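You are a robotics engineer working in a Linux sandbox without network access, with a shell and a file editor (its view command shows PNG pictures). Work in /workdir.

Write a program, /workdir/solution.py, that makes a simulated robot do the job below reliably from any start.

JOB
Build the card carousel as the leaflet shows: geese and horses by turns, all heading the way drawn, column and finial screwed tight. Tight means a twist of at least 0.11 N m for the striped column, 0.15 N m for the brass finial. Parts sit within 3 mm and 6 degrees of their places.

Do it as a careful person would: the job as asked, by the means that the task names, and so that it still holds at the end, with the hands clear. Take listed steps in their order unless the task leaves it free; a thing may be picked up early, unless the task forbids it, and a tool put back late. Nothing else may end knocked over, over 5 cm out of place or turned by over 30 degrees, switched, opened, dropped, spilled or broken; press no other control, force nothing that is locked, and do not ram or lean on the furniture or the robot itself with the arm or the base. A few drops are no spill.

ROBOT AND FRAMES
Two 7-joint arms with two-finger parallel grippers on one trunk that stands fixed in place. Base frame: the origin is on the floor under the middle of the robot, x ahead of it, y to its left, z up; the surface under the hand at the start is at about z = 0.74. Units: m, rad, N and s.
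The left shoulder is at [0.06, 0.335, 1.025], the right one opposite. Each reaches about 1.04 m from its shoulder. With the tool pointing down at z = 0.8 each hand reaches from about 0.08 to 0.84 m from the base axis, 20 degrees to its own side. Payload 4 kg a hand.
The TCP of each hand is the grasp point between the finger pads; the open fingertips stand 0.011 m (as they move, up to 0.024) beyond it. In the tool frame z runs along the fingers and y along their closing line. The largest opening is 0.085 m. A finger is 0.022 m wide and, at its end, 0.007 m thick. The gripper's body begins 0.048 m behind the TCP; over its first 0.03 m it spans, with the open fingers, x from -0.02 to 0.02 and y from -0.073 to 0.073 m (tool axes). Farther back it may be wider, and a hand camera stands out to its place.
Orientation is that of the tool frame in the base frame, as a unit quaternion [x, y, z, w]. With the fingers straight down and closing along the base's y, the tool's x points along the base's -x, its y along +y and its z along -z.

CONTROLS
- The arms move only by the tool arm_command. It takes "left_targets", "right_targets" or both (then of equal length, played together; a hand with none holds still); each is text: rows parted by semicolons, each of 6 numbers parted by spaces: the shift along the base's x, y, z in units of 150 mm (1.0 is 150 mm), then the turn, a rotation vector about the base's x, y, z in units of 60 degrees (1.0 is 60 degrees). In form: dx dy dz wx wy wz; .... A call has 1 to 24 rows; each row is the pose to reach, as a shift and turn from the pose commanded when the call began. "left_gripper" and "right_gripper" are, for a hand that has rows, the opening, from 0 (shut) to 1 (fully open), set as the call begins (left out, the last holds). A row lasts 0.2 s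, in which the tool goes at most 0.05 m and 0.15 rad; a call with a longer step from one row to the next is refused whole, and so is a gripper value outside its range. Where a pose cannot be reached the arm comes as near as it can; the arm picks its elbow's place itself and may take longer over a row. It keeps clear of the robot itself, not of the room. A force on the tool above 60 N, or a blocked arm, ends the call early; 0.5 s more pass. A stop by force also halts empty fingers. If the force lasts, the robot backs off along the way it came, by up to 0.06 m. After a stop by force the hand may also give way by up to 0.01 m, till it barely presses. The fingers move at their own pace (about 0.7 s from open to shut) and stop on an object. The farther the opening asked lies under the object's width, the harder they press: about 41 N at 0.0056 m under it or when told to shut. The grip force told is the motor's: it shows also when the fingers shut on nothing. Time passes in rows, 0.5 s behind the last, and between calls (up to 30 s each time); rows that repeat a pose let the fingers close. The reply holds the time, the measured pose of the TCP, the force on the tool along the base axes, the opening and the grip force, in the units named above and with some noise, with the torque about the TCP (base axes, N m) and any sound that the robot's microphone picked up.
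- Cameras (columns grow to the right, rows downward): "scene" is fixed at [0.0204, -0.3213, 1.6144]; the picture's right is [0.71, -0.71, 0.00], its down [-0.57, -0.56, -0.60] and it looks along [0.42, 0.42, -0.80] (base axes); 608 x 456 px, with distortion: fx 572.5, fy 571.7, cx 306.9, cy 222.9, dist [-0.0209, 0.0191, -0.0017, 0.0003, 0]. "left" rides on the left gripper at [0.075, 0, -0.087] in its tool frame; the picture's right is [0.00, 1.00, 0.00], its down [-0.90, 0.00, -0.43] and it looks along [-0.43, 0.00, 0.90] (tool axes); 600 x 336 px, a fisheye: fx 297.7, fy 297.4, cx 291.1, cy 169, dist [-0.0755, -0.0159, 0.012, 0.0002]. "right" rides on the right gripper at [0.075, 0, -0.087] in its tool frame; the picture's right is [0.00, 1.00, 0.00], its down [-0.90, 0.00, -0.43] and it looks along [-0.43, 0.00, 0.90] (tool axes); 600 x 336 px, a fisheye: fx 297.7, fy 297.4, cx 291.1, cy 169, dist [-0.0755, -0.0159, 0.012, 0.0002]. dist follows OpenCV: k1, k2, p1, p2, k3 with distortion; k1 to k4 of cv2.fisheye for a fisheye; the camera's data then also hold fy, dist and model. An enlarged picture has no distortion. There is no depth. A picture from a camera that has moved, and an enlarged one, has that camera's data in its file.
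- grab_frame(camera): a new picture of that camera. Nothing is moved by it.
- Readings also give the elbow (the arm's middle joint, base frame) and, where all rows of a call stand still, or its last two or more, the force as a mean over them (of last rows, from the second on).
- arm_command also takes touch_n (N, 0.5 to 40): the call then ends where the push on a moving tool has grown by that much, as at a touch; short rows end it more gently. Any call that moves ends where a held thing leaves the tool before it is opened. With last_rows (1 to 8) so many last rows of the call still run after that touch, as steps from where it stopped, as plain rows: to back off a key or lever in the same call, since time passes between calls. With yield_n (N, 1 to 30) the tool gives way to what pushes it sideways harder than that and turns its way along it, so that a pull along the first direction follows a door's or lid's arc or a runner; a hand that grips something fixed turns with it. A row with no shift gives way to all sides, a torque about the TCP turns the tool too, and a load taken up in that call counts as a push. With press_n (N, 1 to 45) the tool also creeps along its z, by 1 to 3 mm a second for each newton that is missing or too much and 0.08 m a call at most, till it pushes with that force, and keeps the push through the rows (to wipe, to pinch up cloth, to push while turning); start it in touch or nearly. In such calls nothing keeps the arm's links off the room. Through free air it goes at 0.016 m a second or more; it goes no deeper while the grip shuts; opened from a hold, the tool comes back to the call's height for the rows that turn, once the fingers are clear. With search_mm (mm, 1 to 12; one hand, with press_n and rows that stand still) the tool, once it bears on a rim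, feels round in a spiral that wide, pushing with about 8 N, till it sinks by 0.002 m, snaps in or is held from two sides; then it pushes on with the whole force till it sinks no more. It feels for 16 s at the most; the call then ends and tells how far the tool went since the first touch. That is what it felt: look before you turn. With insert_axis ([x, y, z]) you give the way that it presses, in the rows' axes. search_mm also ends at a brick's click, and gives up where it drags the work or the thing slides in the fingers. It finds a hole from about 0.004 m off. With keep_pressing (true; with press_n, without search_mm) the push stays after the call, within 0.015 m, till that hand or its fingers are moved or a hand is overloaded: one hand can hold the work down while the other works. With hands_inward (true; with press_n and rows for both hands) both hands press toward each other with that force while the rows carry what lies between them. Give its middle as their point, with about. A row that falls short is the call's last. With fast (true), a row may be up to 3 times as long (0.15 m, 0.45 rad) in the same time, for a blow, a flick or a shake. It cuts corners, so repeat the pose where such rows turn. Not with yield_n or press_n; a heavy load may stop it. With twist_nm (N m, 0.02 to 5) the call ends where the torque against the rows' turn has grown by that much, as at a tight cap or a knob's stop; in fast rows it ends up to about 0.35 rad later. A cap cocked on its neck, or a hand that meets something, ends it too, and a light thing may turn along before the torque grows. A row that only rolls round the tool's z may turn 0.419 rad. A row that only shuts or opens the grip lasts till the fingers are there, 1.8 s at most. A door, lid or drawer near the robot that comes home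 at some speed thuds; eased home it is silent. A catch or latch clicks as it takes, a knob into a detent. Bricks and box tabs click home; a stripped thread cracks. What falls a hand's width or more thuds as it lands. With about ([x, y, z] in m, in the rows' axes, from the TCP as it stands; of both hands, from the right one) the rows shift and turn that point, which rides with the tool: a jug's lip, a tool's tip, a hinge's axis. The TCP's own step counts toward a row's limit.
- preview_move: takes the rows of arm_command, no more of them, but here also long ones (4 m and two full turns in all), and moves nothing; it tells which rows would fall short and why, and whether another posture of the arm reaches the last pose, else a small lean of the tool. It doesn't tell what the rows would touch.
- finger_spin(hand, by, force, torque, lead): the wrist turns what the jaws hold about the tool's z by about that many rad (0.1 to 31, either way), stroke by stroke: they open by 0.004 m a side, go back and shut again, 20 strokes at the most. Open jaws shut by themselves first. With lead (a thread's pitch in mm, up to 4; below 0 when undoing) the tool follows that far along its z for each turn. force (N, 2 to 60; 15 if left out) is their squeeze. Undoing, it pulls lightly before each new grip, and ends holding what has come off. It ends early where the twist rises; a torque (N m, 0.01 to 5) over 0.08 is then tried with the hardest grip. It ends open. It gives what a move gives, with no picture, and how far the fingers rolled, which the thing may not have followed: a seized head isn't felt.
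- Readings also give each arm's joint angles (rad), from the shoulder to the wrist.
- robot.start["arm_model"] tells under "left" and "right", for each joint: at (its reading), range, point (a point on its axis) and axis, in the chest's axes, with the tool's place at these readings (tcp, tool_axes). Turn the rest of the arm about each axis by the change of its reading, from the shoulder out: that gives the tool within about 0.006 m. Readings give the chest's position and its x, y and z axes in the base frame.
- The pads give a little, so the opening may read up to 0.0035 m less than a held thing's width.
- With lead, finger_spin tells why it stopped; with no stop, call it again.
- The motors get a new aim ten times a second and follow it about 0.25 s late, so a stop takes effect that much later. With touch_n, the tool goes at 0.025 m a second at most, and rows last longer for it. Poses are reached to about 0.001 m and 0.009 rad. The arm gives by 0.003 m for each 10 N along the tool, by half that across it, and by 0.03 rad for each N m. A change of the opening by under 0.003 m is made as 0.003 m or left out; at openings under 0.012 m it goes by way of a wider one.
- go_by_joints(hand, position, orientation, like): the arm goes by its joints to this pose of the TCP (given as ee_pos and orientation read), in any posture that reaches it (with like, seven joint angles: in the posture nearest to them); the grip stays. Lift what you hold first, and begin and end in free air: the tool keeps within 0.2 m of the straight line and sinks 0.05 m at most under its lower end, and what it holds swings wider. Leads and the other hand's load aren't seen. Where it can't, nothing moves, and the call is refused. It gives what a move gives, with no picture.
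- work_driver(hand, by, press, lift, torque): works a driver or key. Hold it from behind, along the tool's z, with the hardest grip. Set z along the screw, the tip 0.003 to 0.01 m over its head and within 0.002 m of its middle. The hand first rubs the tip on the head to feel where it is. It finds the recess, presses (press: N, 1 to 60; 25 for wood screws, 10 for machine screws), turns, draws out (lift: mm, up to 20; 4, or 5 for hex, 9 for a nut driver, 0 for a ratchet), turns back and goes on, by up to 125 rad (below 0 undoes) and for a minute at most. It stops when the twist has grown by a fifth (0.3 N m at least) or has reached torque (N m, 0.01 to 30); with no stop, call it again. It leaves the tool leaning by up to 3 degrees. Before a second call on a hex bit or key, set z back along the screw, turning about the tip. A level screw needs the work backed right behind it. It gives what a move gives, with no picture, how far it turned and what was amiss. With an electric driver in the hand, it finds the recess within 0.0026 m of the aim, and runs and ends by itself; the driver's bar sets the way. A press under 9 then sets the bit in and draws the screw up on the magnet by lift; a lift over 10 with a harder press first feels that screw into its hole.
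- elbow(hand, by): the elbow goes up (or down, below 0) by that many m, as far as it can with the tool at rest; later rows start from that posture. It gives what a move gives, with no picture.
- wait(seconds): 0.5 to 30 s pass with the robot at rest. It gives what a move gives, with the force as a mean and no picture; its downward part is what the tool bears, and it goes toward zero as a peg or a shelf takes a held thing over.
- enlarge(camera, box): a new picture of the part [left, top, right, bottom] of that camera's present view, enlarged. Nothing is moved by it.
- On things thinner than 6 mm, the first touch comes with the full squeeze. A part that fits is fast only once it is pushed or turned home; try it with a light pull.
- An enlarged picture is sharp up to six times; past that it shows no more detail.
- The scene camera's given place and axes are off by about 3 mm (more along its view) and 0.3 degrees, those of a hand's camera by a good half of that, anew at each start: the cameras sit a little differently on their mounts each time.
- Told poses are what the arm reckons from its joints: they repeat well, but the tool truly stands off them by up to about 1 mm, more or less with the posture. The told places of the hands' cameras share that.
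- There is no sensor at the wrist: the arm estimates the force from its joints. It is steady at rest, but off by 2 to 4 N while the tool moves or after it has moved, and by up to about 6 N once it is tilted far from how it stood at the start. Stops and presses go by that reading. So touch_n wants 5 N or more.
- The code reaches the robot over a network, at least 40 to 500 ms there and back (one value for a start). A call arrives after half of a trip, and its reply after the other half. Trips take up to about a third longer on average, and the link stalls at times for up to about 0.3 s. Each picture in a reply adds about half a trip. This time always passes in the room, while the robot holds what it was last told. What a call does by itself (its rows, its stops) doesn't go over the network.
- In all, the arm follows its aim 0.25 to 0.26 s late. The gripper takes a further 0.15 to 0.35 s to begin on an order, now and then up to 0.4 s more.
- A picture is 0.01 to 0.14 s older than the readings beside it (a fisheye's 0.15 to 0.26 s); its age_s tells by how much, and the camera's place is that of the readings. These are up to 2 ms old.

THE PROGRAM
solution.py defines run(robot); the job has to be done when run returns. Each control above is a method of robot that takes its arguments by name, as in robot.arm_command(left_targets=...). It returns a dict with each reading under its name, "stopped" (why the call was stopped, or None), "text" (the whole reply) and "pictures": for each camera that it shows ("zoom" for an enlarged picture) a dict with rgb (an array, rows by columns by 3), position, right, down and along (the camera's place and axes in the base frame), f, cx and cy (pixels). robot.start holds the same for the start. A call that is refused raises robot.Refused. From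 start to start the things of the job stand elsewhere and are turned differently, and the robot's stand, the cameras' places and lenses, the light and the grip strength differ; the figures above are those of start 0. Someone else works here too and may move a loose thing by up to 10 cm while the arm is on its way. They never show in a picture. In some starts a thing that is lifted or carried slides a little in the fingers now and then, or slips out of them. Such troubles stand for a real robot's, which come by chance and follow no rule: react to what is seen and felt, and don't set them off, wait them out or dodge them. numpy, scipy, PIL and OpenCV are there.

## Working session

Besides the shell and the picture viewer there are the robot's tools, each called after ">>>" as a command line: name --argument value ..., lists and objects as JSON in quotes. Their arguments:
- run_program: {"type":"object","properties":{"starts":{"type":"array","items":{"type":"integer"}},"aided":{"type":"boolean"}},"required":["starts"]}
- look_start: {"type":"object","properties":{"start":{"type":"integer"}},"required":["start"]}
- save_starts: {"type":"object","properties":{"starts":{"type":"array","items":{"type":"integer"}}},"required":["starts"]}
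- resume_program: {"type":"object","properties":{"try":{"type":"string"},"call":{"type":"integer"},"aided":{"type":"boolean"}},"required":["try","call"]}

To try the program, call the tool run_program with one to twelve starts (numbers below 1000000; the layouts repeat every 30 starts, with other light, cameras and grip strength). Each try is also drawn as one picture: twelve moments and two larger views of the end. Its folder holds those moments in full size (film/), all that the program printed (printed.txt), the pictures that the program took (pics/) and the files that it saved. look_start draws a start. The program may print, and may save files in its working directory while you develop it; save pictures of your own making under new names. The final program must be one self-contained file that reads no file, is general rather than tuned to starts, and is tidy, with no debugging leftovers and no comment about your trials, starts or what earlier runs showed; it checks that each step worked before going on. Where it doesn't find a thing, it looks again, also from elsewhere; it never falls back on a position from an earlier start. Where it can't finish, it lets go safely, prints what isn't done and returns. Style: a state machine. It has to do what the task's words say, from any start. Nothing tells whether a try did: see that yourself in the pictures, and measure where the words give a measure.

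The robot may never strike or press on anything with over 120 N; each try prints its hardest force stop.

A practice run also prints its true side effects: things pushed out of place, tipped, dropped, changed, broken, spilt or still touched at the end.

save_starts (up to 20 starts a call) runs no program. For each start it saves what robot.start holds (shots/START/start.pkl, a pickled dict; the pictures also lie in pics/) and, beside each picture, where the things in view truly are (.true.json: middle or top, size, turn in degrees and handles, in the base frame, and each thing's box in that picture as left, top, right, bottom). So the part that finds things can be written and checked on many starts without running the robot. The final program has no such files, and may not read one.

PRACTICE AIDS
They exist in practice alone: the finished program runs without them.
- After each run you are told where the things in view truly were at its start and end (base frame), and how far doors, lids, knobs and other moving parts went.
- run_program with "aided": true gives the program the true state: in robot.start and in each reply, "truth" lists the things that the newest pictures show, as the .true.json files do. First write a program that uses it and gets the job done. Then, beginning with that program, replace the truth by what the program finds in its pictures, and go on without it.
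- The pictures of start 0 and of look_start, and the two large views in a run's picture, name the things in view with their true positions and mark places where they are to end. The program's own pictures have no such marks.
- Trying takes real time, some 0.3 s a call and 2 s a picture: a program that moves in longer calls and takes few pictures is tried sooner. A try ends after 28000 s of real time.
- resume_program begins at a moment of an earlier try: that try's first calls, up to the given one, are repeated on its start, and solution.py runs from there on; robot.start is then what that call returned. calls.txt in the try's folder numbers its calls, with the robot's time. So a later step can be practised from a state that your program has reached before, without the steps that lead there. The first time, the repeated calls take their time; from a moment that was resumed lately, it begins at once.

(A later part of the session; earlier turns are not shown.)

```bash
cd /workdir && cat src/25_kinds.py
```

```text
# ---------------------------------------------------------------- the kinds of parts

class Prism:
    """A solid along z: a rectangle with these half sides, widened all round by the radius."""

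    def __init__(self, low, high, radius=0.0, half=(0, 0), x=0.0):
        self.low, self.high, self.radius, self.half, self.x = low, high, radius, np.array(half), x

    def distance(self, points):
        """How far points lie outside it."""
        x, y, z = points.T
        x, y = np.maximum(np.abs(x - self.x) - self.half[0], 0), np.maximum(np.abs(y) - self.half[1], 0)
        beside = np.maximum(np.sqrt(x * x + y * y) - self.radius, 0)
        beyond = np.maximum(np.maximum(self.low - z, z - self.high), 0)
        return np.sqrt(beside * beside + beyond * beyond)

    def surface(self, spacing=12 * MM):
        corners = np.array([(1, 1, 0), (-1, 1, 0), (-1, -1, 0), (1, -1, 0), (1, 1, 0)]) * np.append(self.half, 0)
        rim = (ring(0, self.radius, max(8, int(6 * self.radius / spacing))) if self.radius
               else np.concatenate([corners[1:], polygon(corners, spacing)[:, 0]]))
        levels = np.linspace(self.low, self.high, int((self.high - self.low) / (1.5 * spacing)) + 2)
        return np.concatenate([rim + [self.x, 0, z] for z in levels])


def ring(z, radius, count):
    return circle(z, radius, count)[:, 0]


def rings(count, *levels):
    """Points on circles about z, each given in millimetres as its height and radius."""
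    return np.concatenate([ring(z * MM, radius * MM, count) for z, radius in levels])


def on_axis(*heights):
    return np.outer(heights, EZ) * MM


def fingertip_reach(opening):
    """How far the fingertips stand beyond the TCP; they swing out on a link as they shut."""
    return np.sqrt(57.5 ** 2 - (opening / MM / 2 - 5.5) ** 2) * MM - 33 * MM


@dataclass
class Grip:
    """A way to hold a part."""
    tool: Pose      # in the part's frame
    width: float
    opening: float  # of the fingers before they shut, and after they let go
    dislike: float = 0.0


def grips(width, lowest, inset, tilts, yaws=range(0, 360, 15), x=0.0):
    """Grips on a thing this wide with no finger lower than lowest.

    The tool's axis meets the upright through x at inset behind the fingertips. The first tilt is liked best.
    """
    choices, opening = [], width + (14 * MM if width < 10 * MM else 12 * MM)
    for tilt in np.array(tilts) * DEG:
        z = lowest + inset * np.cos(tilt) + FINGER_WIDTH / 2 * abs(np.sin(tilt))
        back = Pose((inset - fingertip_reach(width)) * EZ)
        choices += [Grip(Pose([x, 0, z], tool_axes(yaw * DEG, tilt)) @ back, width, opening,
                         0.7 * abs(tilt - tilts[0] * DEG)) for yaw in yaws]
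    return choices


def leaning_grips(width, lowest):
    """Grips on a round part that stands too close to something for an upright hand."""
    return [replace(grip, dislike=1.0) for grip in grips(width, lowest, 3 * MM, (-25, 25), range(0, 360, 30))]


LAID = Pose(R=turn(90 * DEG * EY))  # a round part on its side, with its top towards x
ROUND_ROLLS = [(1.5 * abs(roll), roll) for roll in degrees(-30, 31, 10)]
FACES, EDGES = [(0.0, -90 * DEG), (0.0, 90 * DEG)], [(0.0, 0.0), (0.0, np.pi)]
SLOPING_FACES = [(0.0, roll + slope * DEG) for _, roll in FACES for slope in (-5, 0, 5)]
ON_ITS_SIDE, ON_A_FACE = ((90, 0),), ((90, -90), (90, 90))  # ways to lie, as lean and roll in degrees
ON_ITS_RIM = ((60, 0), (80, 0))
ON_AN_EDGE, PROPPED_UP = ((77, 0), (77, 180), (109, 180)), ((2, 0), (15, 0), (28, 0), (41, 0))
LEANING = ((0, 0), (20, -90), (20, 90), (55, -90), (55, 90))


def lying_grips(width, along, depth, rolls=ROUND_ROLLS, spare=12 * MM, dislike=0.0):
    """Grips on a part that lies on its side: upright ones, and such that can stand it up.

    The fingers reach below its axis by the depth, and come down with this much to spare between them.
    rolls are their turns about that axis, each with its dislike.
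    """
    return [Grip(LAID.inverse() @ grip.tool.turned(roll * EX, np.zeros(3)), width, width + spare,
                 dislike + 0.3 * grip.dislike + cost)
            for yaw, tilts in ((0, (-45, -55, -35, -20, 0, 15, 30)), (180, (0, -30, -15, 20, -45, -55)))
            for grip in grips(width, -depth, 0.7 * depth, tilts, (yaw,), along) for cost, roll in rolls]


def edge_grips(width, along, rolls=FACES, dislike=0.0):
    """Grips on the edges of a flat part that lies on either face; the deeper, the better.

    Leaning fingers pinch with their lower corners alone, so it is these that are put at the place along the part.
    """
    return [replace(grip, tool=grip.tool.shifted(7 * MM * np.sign(round(grip.tool.R[2, 2], 2)) * EZ))
            for depth in millimetres(2.2, 1.2, 0.2)
            for grip in lying_grips(width, along, depth, rolls, 8 * MM, dislike + 0.3 - 130 * depth)]


def makeshift_grips(width, corner, outward):
    """Nearly upright grips on the edges of a lying figure, for want of room elsewhere.

    From a point in the figure's plane, the fingers' ends run outward: that is an angle from its z towards its x.
    """
    choices = []
    for tilt, depth, face, yaw in product(degrees(0, 15, 7), millimetres(1.2, 0.2), (-1, 1), (0, np.pi)):
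        end = Pose(corner, turn(outward * EY)) @ Pose().spun(face * 90 * DEG) @ LAID.inverse()
        end = end @ Pose(-depth * EZ, turn(-tilt * EY)) @ Pose(FINGER_WIDTH / 2 * EX, tool_axes(yaw))
        choices.append(Grip(end @ Pose(-fingertip_reach(width) * EZ), width, width + 8 * MM, 1.5 + tilt - 130 * depth))
    return choices


@dataclass(eq=False)
class Kind:
    """What is known of a part before it is seen."""
    name: str
    shape: Callable
    patches: list                       # its colours, as it stands
    solids: list                        # its bulk
    seat: float                         # the height of its foot in the carousel
    rests: tuple = (MAT_Z,)             # heights at which its foot may be found
    holder: Prism = None                # what it stands in or on at first, in the mat's axes
    period: float = 0.0                 # the turn after which it looks alike; 0 if it is round
    falls: tuple = (PROPPED_UP,)        # the sorts of ways in which it may come to lie
    grips: list = field(default_factory=list)
    lying_grips: list = field(default_factory=list)
    lying_patches: dict = field(default_factory=dict)  # its colours for each such sort, if they differ
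    socket: Callable = None             # the shape of what it is put on or in, with the origin at the mouth
    mouth: float = 0.0                  # the height of that mouth
    foot: Callable = None               # for a slim part, the shape of the end that goes in
    beyond_foot: Callable = None
    twist: float = 0.0                  # the least twist that counts as tight, in N m
    run_down: float = 0.0               # how far it is turned briskly down its thread
    home: float = 0.0                   # and how far in all, at the least
    signs: int = 0                      # how many signs of tightness it takes

    def __post_init__(self):
        self.surface = np.concatenate([solid.surface() for solid in self.solids])
        self.thread = THREAD_LENGTH if self.twist else 0.0
        self.height = self.surface[:, 2].max()
        self.middle = self.height / 2 * EZ
        self.size = np.linalg.norm(self.surface - self.middle, axis=1).max()
        self.radius = np.linalg.norm(self.surface[:, :2], axis=1).max()

    def standing(self, step):
        """The ways in which it may stand over the origin, by steps of turn."""
        return [Pose(z * EZ).spun(yaw) for z in self.rests for yaw in np.arange(0, self.period or step, step)]

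    def fallen(self, step, floors, ways=None):
        """The poses in which it may lie on these floors, in the given ways or any, with its middle over the origin."""
        tipped = [Pose(R=turn(lean * DEG * EY)) @ Pose(-self.middle).spun(roll * DEG)
                  for lean, roll in ways or sum(self.falls, ())]
        return [Pose((z - pose.point(self.surface)[:, 2].min()) * EZ).spun(yaw) @ pose
                for pose in tipped for z in floors for yaw in np.arange(0, 2 * np.pi, step)]

    def guesses(self, spotted):
        """How it may be placed where it was spotted, each with its leeway about its middle; the likeliest first."""
        middle, sector, spin = spotted.point(self.middle), 60 * DEG, 32 if self.period else 0
        yaws = sector * np.array([0, 3, 1, -1, 2, -2] if self.period > sector else [0])
        standing = [(Pose(at_height(middle, z)).spun(spotted.yaw + yaw), leeway(10, 10, 0, (0, 0, spin)))
                    for z in sorted(self.rests, key=lambda z: abs(z - spotted.p[2])) for yaw in yaws]
        if not spotted.toppled:
            tipped = [(spotted, leeway(10, 10, 12, (20, 20, spin)))]
            upright = tipped + standing if spotted.p[2] > max(self.rests) + 3 * MM else standing + tipped
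        elif self.foot:
            return [(spotted @ Pose(R=turn(flip * EZ)), leeway(8, 12, 8, (25, 12, 35))) for flip in (0, np.pi)]
        else:
            upright = [(spotted, leeway(6, 10, max(0.17 * self.height / MM, 6), (12, 12, 0)))] + standing
        floor = BASE_TOP if spotted.point(self.surface)[:, 2].min() > BASE_TOP - 5 * MM else MAT_Z
        lying = self.fallen(sector, (floor,), self.falls[-1]) if self.lying_grips and not self.foot else []
        return upright + [(pose.shifted(at_height(middle, 0)), leeway(8, 10, 10, (32, 25, 0))) for pose in lying]

    def second_guesses(self, pose):
        """For a fallen slim part of which only the pole has been fitted: rolled any way, and with either end first."""
        poses = [pose, pose.turned(np.pi * pose.R[:, 0], pose.point(self.middle))]
        return [(guess, leeway(3, 3, 10, (4, 4, 180))) for guess in poses if self.foot and pose.lean > 20 * DEG]

    def unrolled(self, pose):
        """A pose in which a fallen round part looks the same, but has no roll and, if it is the washer, its top up."""
        axis = -pose.R[:, 2] if self is WASHER and pose.R[2, 2] < 0 else pose.R[:, 2]
        return Pose(pose.point(self.middle), turn(np.arccos(axis[2]) * EY)).spun(bearing(axis)) @ Pose(-self.middle)


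def figure(name, body, colour, points):
    own = [Patch(colour, points, 0.7), Patch("gold yellow", on_axis(24, 32, 68, 80, 94), 0.6),
           Patch("white pink", in_plane((-12, 68), (-14, 80), (14, 86)), wanted=False)]
    in_holder = [Patch("wood", millimetres((12, 6, 10), (-12, 6, 10), (12, -6, 10), (-12, -6, 10))),
                 Patch("white pink wood", rings(8, (30, 30)), 0.8, wanted=False)]
    face_up = [Patch(colour, in_plane((-3, 5), (3, 5)), 0.4),
               Patch("gold", in_plane((-11, 21), (11, 21), (-11, 90), (11, 90), (0, 110)), wanted=False)]
    beside_pole = millimetres(*[(0, y, z) for y in (-12, 12) for z in (8, 82, 96)])
    edge_up = [Patch(f"{colour} gold yellow", on_axis(*heights), 0.8) for heights in ((4, 12, 22, 32), (76, 86, 96))]
    edge_up += [Patch(f"{colour} gold", points, wanted=False) for points in (beside_pole, on_axis(-10, 112))]
    makeshifts = makeshift_grips(14 * MM, 7.5 * MM * EZ, np.pi)
    for side in (-1, 1):
        low, high = np.percentile(body[side * body[:, 0] > 2 * MM, 2], (0, 100))
        makeshifts += makeshift_grips(high - low, [side * 5.5 * MM, 0, (low + high) / 2], side * 90 * DEG)
    solids = [Prism(0, TAB_LENGTH + FIGURE_HEIGHT, half=millimetres(3.5, 1.5)),
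              Prism(27 * MM, 74 * MM, half=millimetres(23, 1.5))]
    return Kind(
        name, joined(lower_pole_shape, upper_pole_shape, card(body)), own + in_holder, solids, DECK_TOP - TAB_LENGTH,
        rests=(HOLDER_TOP - TAB_LENGTH,), holder=Prism(0, 12 * MM, half=millimetres(9, 16)),
        period=2 * np.pi, falls=(ON_A_FACE, ON_AN_EDGE, LEANING),
        grips=grips(FIGURE_THICKNESS, 76 * MM, 17 * MM, (30, 20, 25, 35), (0, 180)),
        lying_grips=(edge_grips(7 * MM, 92 * MM) + edge_grips(22 * MM, 12 * MM, dislike=0.3) + makeshifts
                     + lying_grips(FIGURE_THICKNESS, 88 * MM, 12 * MM, EDGES, 14 * MM)
                     + lying_grips(FIGURE_THICKNESS, 50 * MM, 4 * MM, EDGES, 14 * MM, dislike=0.5)),
        lying_patches={ON_A_FACE: own + face_up, ON_AN_EDGE: own[:1] + edge_up, LEANING: own + face_up},
        socket=raised(slot_shape, -TAB_LENGTH), mouth=DECK_TOP, foot=tab_shape, beyond_foot=beyond_tab)


BASE = Kind(
    "base", base_shape,
    [Patch("mint", np.concatenate([rings(16, (20, 70)), rings(4, (20, 35))])),
     Patch("mint", rings(16, (20, 83)), wanted=False), Patch("gold yellow", on_axis(35, 45, 55), 0.6)],
    [Prism(0, BASE_HEIGHT, BASE_RADIUS), Prism(BASE_HEIGHT, BASE_HEIGHT + SPINDLE_LENGTH, SHAFT_RADIUS)], MAT_Z)

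WASHER = Kind(
    "washer", washer_shape,
    [Patch("blue", rings(8, (4, 11))), Patch("blue", rings(8, (4, 22)), wanted=False)],
    [Prism(0, WASHER_HEIGHT, WASHER_RADIUS)], BASE_TOP,
    rests=(MAT_Z + 8 * MM, MAT_Z), holder=Prism(0, 13 * MM, 11 * MM), falls=(PROPPED_UP, ON_ITS_RIM),
    grips=grips(2 * WASHER_RADIUS, 0.3 * MM, 0, (0,)),
    lying_grips=lying_grips(2 * WASHER_RADIUS, WASHER_HEIGHT / 2, 9 * MM), socket=shaft_shape, mouth=SPINDLE_TOP)

DECK = Kind(
    "deck", deck_shape,
    [Patch("yellow", np.concatenate([rings(16, (10, 64)), rings(6, (10, 32))])),
     Patch("yellow", rings(16, (10, 78)), wanted=False)],
    [Prism(0, DECK_HEIGHT, DECK_RADIUS), Prism(DECK_HEIGHT, DECK_HEIGHT + DECK_HUB_HEIGHT, DECK_HUB_RADIUS)],
    BASE_TOP + WASHER_HEIGHT, period=60 * DEG,
    grips=grips(2 * DECK_HUB_RADIUS, DECK_HEIGHT + 2 * MM, 6 * MM, (0, -10, -20)),
    socket=shaft_shape, mouth=SPINDLE_TOP)

COLUMN = Kind(
    "column", column_shape,
    [Patch("red pink white", rings(4, (5, 8), (26, 8), (51, 8), (76, 8))),
     Patch("red", rings(5, (11, 7), (41, 7), (71, 7)), 0.3), Patch("gold", on_axis(92, 99, 106, 113, 120, 127), 0.6),
     Patch("red pink", np.concatenate([rings(4, (21, 32), (61, 32)), on_axis(-14, 99, 107)]), wanted=False)],
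    [Prism(0, COLUMN_HEIGHT, COLUMN_RADIUS), Prism(COLUMN_HEIGHT, COLUMN_HEIGHT + ROD_LENGTH, SHAFT_RADIUS)],
    COLUMN_TOP - COLUMN_HEIGHT, falls=(ON_ITS_SIDE,),
    grips=grips(2 * COLUMN_RADIUS, COLUMN_HEIGHT - 11 * MM, 0, (0,)) + leaning_grips(2 * COLUMN_RADIUS, 52 * MM),
    lying_grips=(lying_grips(2 * COLUMN_RADIUS, 58 * MM, 13 * MM)
                 + lying_grips(2 * COLUMN_RADIUS, 58 * MM, 9 * MM, dislike=0.3)
                 + lying_grips(2 * SHAFT_RADIUS, COLUMN_HEIGHT + 27 * MM, 11 * MM, dislike=0.8)
                 + lying_grips(2 * SHAFT_RADIUS, COLUMN_HEIGHT + 27 * MM, 5 * MM, spare=6 * MM, dislike=1.1)
                 + lying_grips(2 * COLUMN_RADIUS, 50 * MM, 5 * MM, spare=6 * MM, dislike=1.0)
                 + lying_grips(2 * COLUMN_RADIUS, 25 * MM, 5 * MM, spare=6 * MM, dislike=1.2)),
    socket=shaft_shape, mouth=SPINDLE_TOP, twist=0.11, run_down=1068 * DEG, home=1086 * DEG, signs=6)

GOOSE = figure("goose", GOOSE_BODY, "white", in_plane((-15, 46), (-8, 41), (5, 43), (8, 50), (11.5, 62), (12, 70)))
HORSE = figure("horse", HORSE_BODY, "pink", in_plane((-10, 50), (-2, 46), (7, 49), (11, 60), (17, 63), (-15, 36)))

CANOPY = Kind(
    "canopy", canopy_shape,
    [Patch("red pink white", np.concatenate([rings(16, (9, 72)), rings(7, (23, 40))])),
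     Patch("red", rings(19, (14, 60)), 0.4), Patch("red", rings(19, (6, 86)), wanted=False),
     Patch("yellow", rings(4, (48, 8)), 0.6)],
    [Prism(0, 12 * MM, CANOPY_RADIUS), Prism(12 * MM, 22 * MM, 62 * MM), Prism(22 * MM, 32 * MM, 40 * MM),
     Prism(32 * MM, CANOPY_HEIGHT, CANOPY_HUB_RADIUS)],
    CANOPY_TOP - CANOPY_HEIGHT,
    grips=grips(2 * CANOPY_HUB_RADIUS, CANOPY_HEIGHT - CANOPY_HUB_HEIGHT + 1 * MM, 6 * MM, (0, -10, -20)),
    socket=raised(shaft_shape, CANOPY_SKIRT), mouth=ROD_TOP - CANOPY_SKIRT)

FINIAL = Kind(
    "finial", finial_shape,
    [Patch("gold yellow", np.concatenate([rings(6, (7, 7)), rings(3, (21, 4))])), Patch("gold", rings(6, (9, 6)), 0.5),
     Patch("yellow wood", rings(10, (7, 21)), wanted=False)],
    [Prism(0, FINIAL_WAIST, FINIAL_RADIUS), Prism(FINIAL_WAIST, FINIAL_HEIGHT, FINIAL_TOP_RADIUS)],
    CANOPY_TOP, falls=(ON_ITS_SIDE,),
    grips=grips(2 * FINIAL_RADIUS, 2 * MM, 0, (0,)) + leaning_grips(2 * FINIAL_RADIUS, 1 * MM),
    lying_grips=lying_grips(2 * FINIAL_RADIUS, 13 * MM, 9 * MM),
    socket=shaft_shape, mouth=ROD_TOP, twist=0.15, run_down=1125 * DEG, home=1175 * DEG, signs=3)

FLAG_PATCHES = [Patch("blue", in_plane((6, 29.5), (6, 34.5), (12, 32)), 0.5),
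                Patch("wood", on_axis(18, 26, 34, 42, 50), 0.6)]
FLAG = Kind(
    "flag", flag_shape,
    FLAG_PATCHES + [Patch("wood", rings(6, (11, 8))), Patch("wood blue", rings(8, (11, 26)), 0.8, wanted=False)],
    [Prism(0, FLAG_LENGTH, FLAG_RADIUS), Prism(24 * MM, 40 * MM, half=millimetres(12, 1), x=14 * MM)],
    FINIAL_TOP - FLAG_DEPTH, holder=Prism(0, 13 * MM, half=millimetres(10, 10)), period=2 * np.pi, falls=(ON_A_FACE,),
    grips=grips(2 * FLAG_RADIUS, 36 * MM, 12 * MM, (20, 10, 30), (0, 180)),
    lying_grips=(edge_grips(2 * FLAG_RADIUS, 51 * MM, SLOPING_FACES)
                 + edge_grips(2 * FLAG_RADIUS, 11 * MM, SLOPING_FACES, 0.3)),
    lying_patches={ON_A_FACE: FLAG_PATCHES + [Patch("wood", on_axis(4, 11), 0.5),
                                              Patch("blue", in_plane((-7, 30), (14, 19), (14, 42)), wanted=False)]},
    socket=socket_shape, mouth=FINIAL_TOP, foot=flag_foot_shape, beyond_foot=beyond_flag_foot)

FIGURES = (GOOSE, HORSE)
STEPS = [WASHER, DECK, COLUMN] + 3 * [GOOSE] + 3 * [HORSE] + [CANOPY, FINIAL, FLAG]
```

```bash
cd /workdir; diff -r src out/src_081 | head -300
```

```text
diff -r src/00_head.py out/src_081/00_head.py
14d13
< from itertools import product
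diff -r src/25_kinds.py out/src_081/25_kinds.py
105,117d104
< def makeshift_grips(width, corner, outward):
<     """Nearly upright grips on the edges of a lying figure, for want of room elsewhere.
< 
<     From a point in the figure's plane, the fingers' ends run outward: that is an angle from its z towards its x.
<     """
<     choices = []
<     for tilt, depth, face, yaw in product(degrees(0, 15, 7), millimetres(1.2, 0.2), (-1, 1), (0, np.pi)):
<         end = Pose(corner, turn(outward * EY)) @ Pose().spun(face * 90 * DEG) @ LAID.inverse()
<         end = end @ Pose(-depth * EZ, turn(-tilt * EY)) @ Pose(FINGER_WIDTH / 2 * EX, tool_axes(yaw))
<         choices.append(Grip(end @ Pose(-fingertip_reach(width) * EZ), width, width + 8 * MM, 1.5 + tilt - 130 * depth))
<     return choices
< 
< 
127d113
<     holder: Prism = None                # what it stands in or on at first, in the mat's axes
199,202d184
<     makeshifts = makeshift_grips(14 * MM, 7.5 * MM * EZ, np.pi)
<     for side in (-1, 1):
<         low, high = np.percentile(body[side * body[:, 0] > 2 * MM, 2], (0, 100))
<         makeshifts += makeshift_grips(high - low, [side * 5.5 * MM, 0, (low + high) / 2], side * 90 * DEG)
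207,208c189
<         rests=(HOLDER_TOP - TAB_LENGTH,), holder=Prism(0, 12 * MM, half=millimetres(9, 16)),
<         period=2 * np.pi, falls=(ON_A_FACE, ON_AN_EDGE, LEANING),
---
>         rests=(HOLDER_TOP - TAB_LENGTH,), period=2 * np.pi, falls=(ON_A_FACE, ON_AN_EDGE, LEANING),
210c191
<         lying_grips=(edge_grips(7 * MM, 92 * MM) + edge_grips(22 * MM, 12 * MM, dislike=0.3) + makeshifts
---
>         lying_grips=(edge_grips(7 * MM, 92 * MM) + edge_grips(22 * MM, 12 * MM, dislike=0.3)
226,227c207
<     [Prism(0, WASHER_HEIGHT, WASHER_RADIUS)], BASE_TOP,
<     rests=(MAT_Z + 8 * MM, MAT_Z), holder=Prism(0, 13 * MM, 11 * MM), falls=(PROPPED_UP, ON_ITS_RIM),
---
>     [Prism(0, WASHER_HEIGHT, WASHER_RADIUS)], BASE_TOP, rests=(MAT_Z + 8 * MM, MAT_Z), falls=(PROPPED_UP, ON_ITS_RIM),
286c266
<     FINIAL_TOP - FLAG_DEPTH, holder=Prism(0, 13 * MM, half=millimetres(10, 10)), period=2 * np.pi, falls=(ON_A_FACE,),
---
>     FINIAL_TOP - FLAG_DEPTH, period=2 * np.pi, falls=(ON_A_FACE,),
diff -r src/35_room.py out/src_081/35_room.py
29a30
> HOLDER = Prism(0, 13 * MM, 11 * MM)
101c102
<         self.holders = []       # each with its pose
---
>         self.holders = []
149c150
<         solids += self.holders if HOLDER_TOP > low[2] else []
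---
>         solids += [(holder, HOLDER) for holder in self.holders if HOLDER_TOP > low[2]]
180,189c181,182
<             self.holders = [self.holder_of(part) for part in self.standing_about() if part.kind.holder]
< 
<     def holder_of(self, part):
<         return Pose(at_height(part.pose.p, MAT_Z), self.mat.R), part.kind.holder
< 
<     def fit_holder_under(self, part):
<         """Puts the holder in which a well measured part stands right under it."""
<         if part.kind.holder and part.pose.lean < 10 * DEG:
<             self.holders = [self.holder_of(part) if level_distance(pose.p, part.pose.p) < 25 * MM else (pose, solid)
<                             for pose, solid in self.holders]
---
>             self.holders = [Pose(at_height(part.pose.p, MAT_Z)) for part in self.parts
>                             if part.pose and part.kind in (WASHER, GOOSE, HORSE, FLAG)]
252d244
<         likely = (on_mat[..., 0] > -MAT_HALF[0] - 0.02) & (np.abs(on_mat[..., 1]) < MAT_HALF[1] + 0.02)
254,259c246
<                 * self.on_mat(points, np.array([0.2, 0.06])) * np.where(likely, 1.0, 0.3))
< 
<     def in_the_air(self, part, pose):
<         """Whether nothing would bear a part at this pose."""
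<         points = pose.point(part.kind.surface)
<         return points[:, 2].min() > HOLDER_TOP + 6 * MM and self.gap(points, [part]) > 10 * MM
---
>                 * self.on_mat(points, np.array([0.2, 0.06])) * np.where(on_mat[..., 0] > -MAT_HALF[0] - 0.02, 1.0, 0.3))
diff -r src/40_plan.py out/src_081/40_plan.py
36,43d35
< def likeness(tool, other):
<     """1 if the fingertips are at much the same places with both poses, 2 if all of the hand is, else 0."""
<     tips = fingertip_reach(0) * EZ
<     near = np.linalg.norm(tool.point(tips) - other.point(tips)) < 10 * MM
<     in_line = abs(dot(tool.R[:, 1], other.R[:, 1])) > np.cos(20 * DEG)
<     return (2 if turn_between(tool, other) < 20 * DEG else 1) if near and in_line else 0
< 
< 
166,167c158,160
<         bumps = sum(likeness(tool, bump) for bump in self.room.bumps)
<         return tightness(gap, 0.5 * MM, 14 * MM) + 2 * MM / (gap + 0.1 * MM) + 1.5 * bumps
---
>         bumps = sum(np.linalg.norm(tool.p - bump.p) < 6 * MM and turn_between(tool, bump) < 20 * DEG
>                     for bump in self.room.bumps)
>         return tightness(gap, 0.5 * MM, 14 * MM) + 2 * MM / (gap + 0.1 * MM) + 2 * bumps
diff -r src/45_eyes.py out/src_081/45_eyes.py
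112c112
<         if is_another or self.room.in_the_air(part, pose) or support < (max(FIGURE_SEEN, *rivals) if rivals else SEEN):
---
>         if is_another or support < (max(FIGURE_SEEN, *rivals) if rivals else SEEN):
116d115
<         self.room.fit_holder_under(part)
diff -r src/50_job.py out/src_081/50_job.py
239c239
<         """Closes the fingers loosely round a figure that leans in its slot, which sets it upright."""
---
>         """Pinches a figure that leans in its slot, which draws it upright."""
360c360
<         """Leads one of these figures round by the angle, or only sets it upright; returns whether one was in reach."""
---
>         """Pinches one of these figures upright and leads it round by the angle; returns whether one was in reach."""
367a368
>             self.take_hold(hand, grip)
369d369
<                 self.take_hold(hand, grip)
372,373d371
<             else:
<                 hand.grip(grip.width + 1.3 * MM)  # loosely: out of a pinch it would spring over again
```

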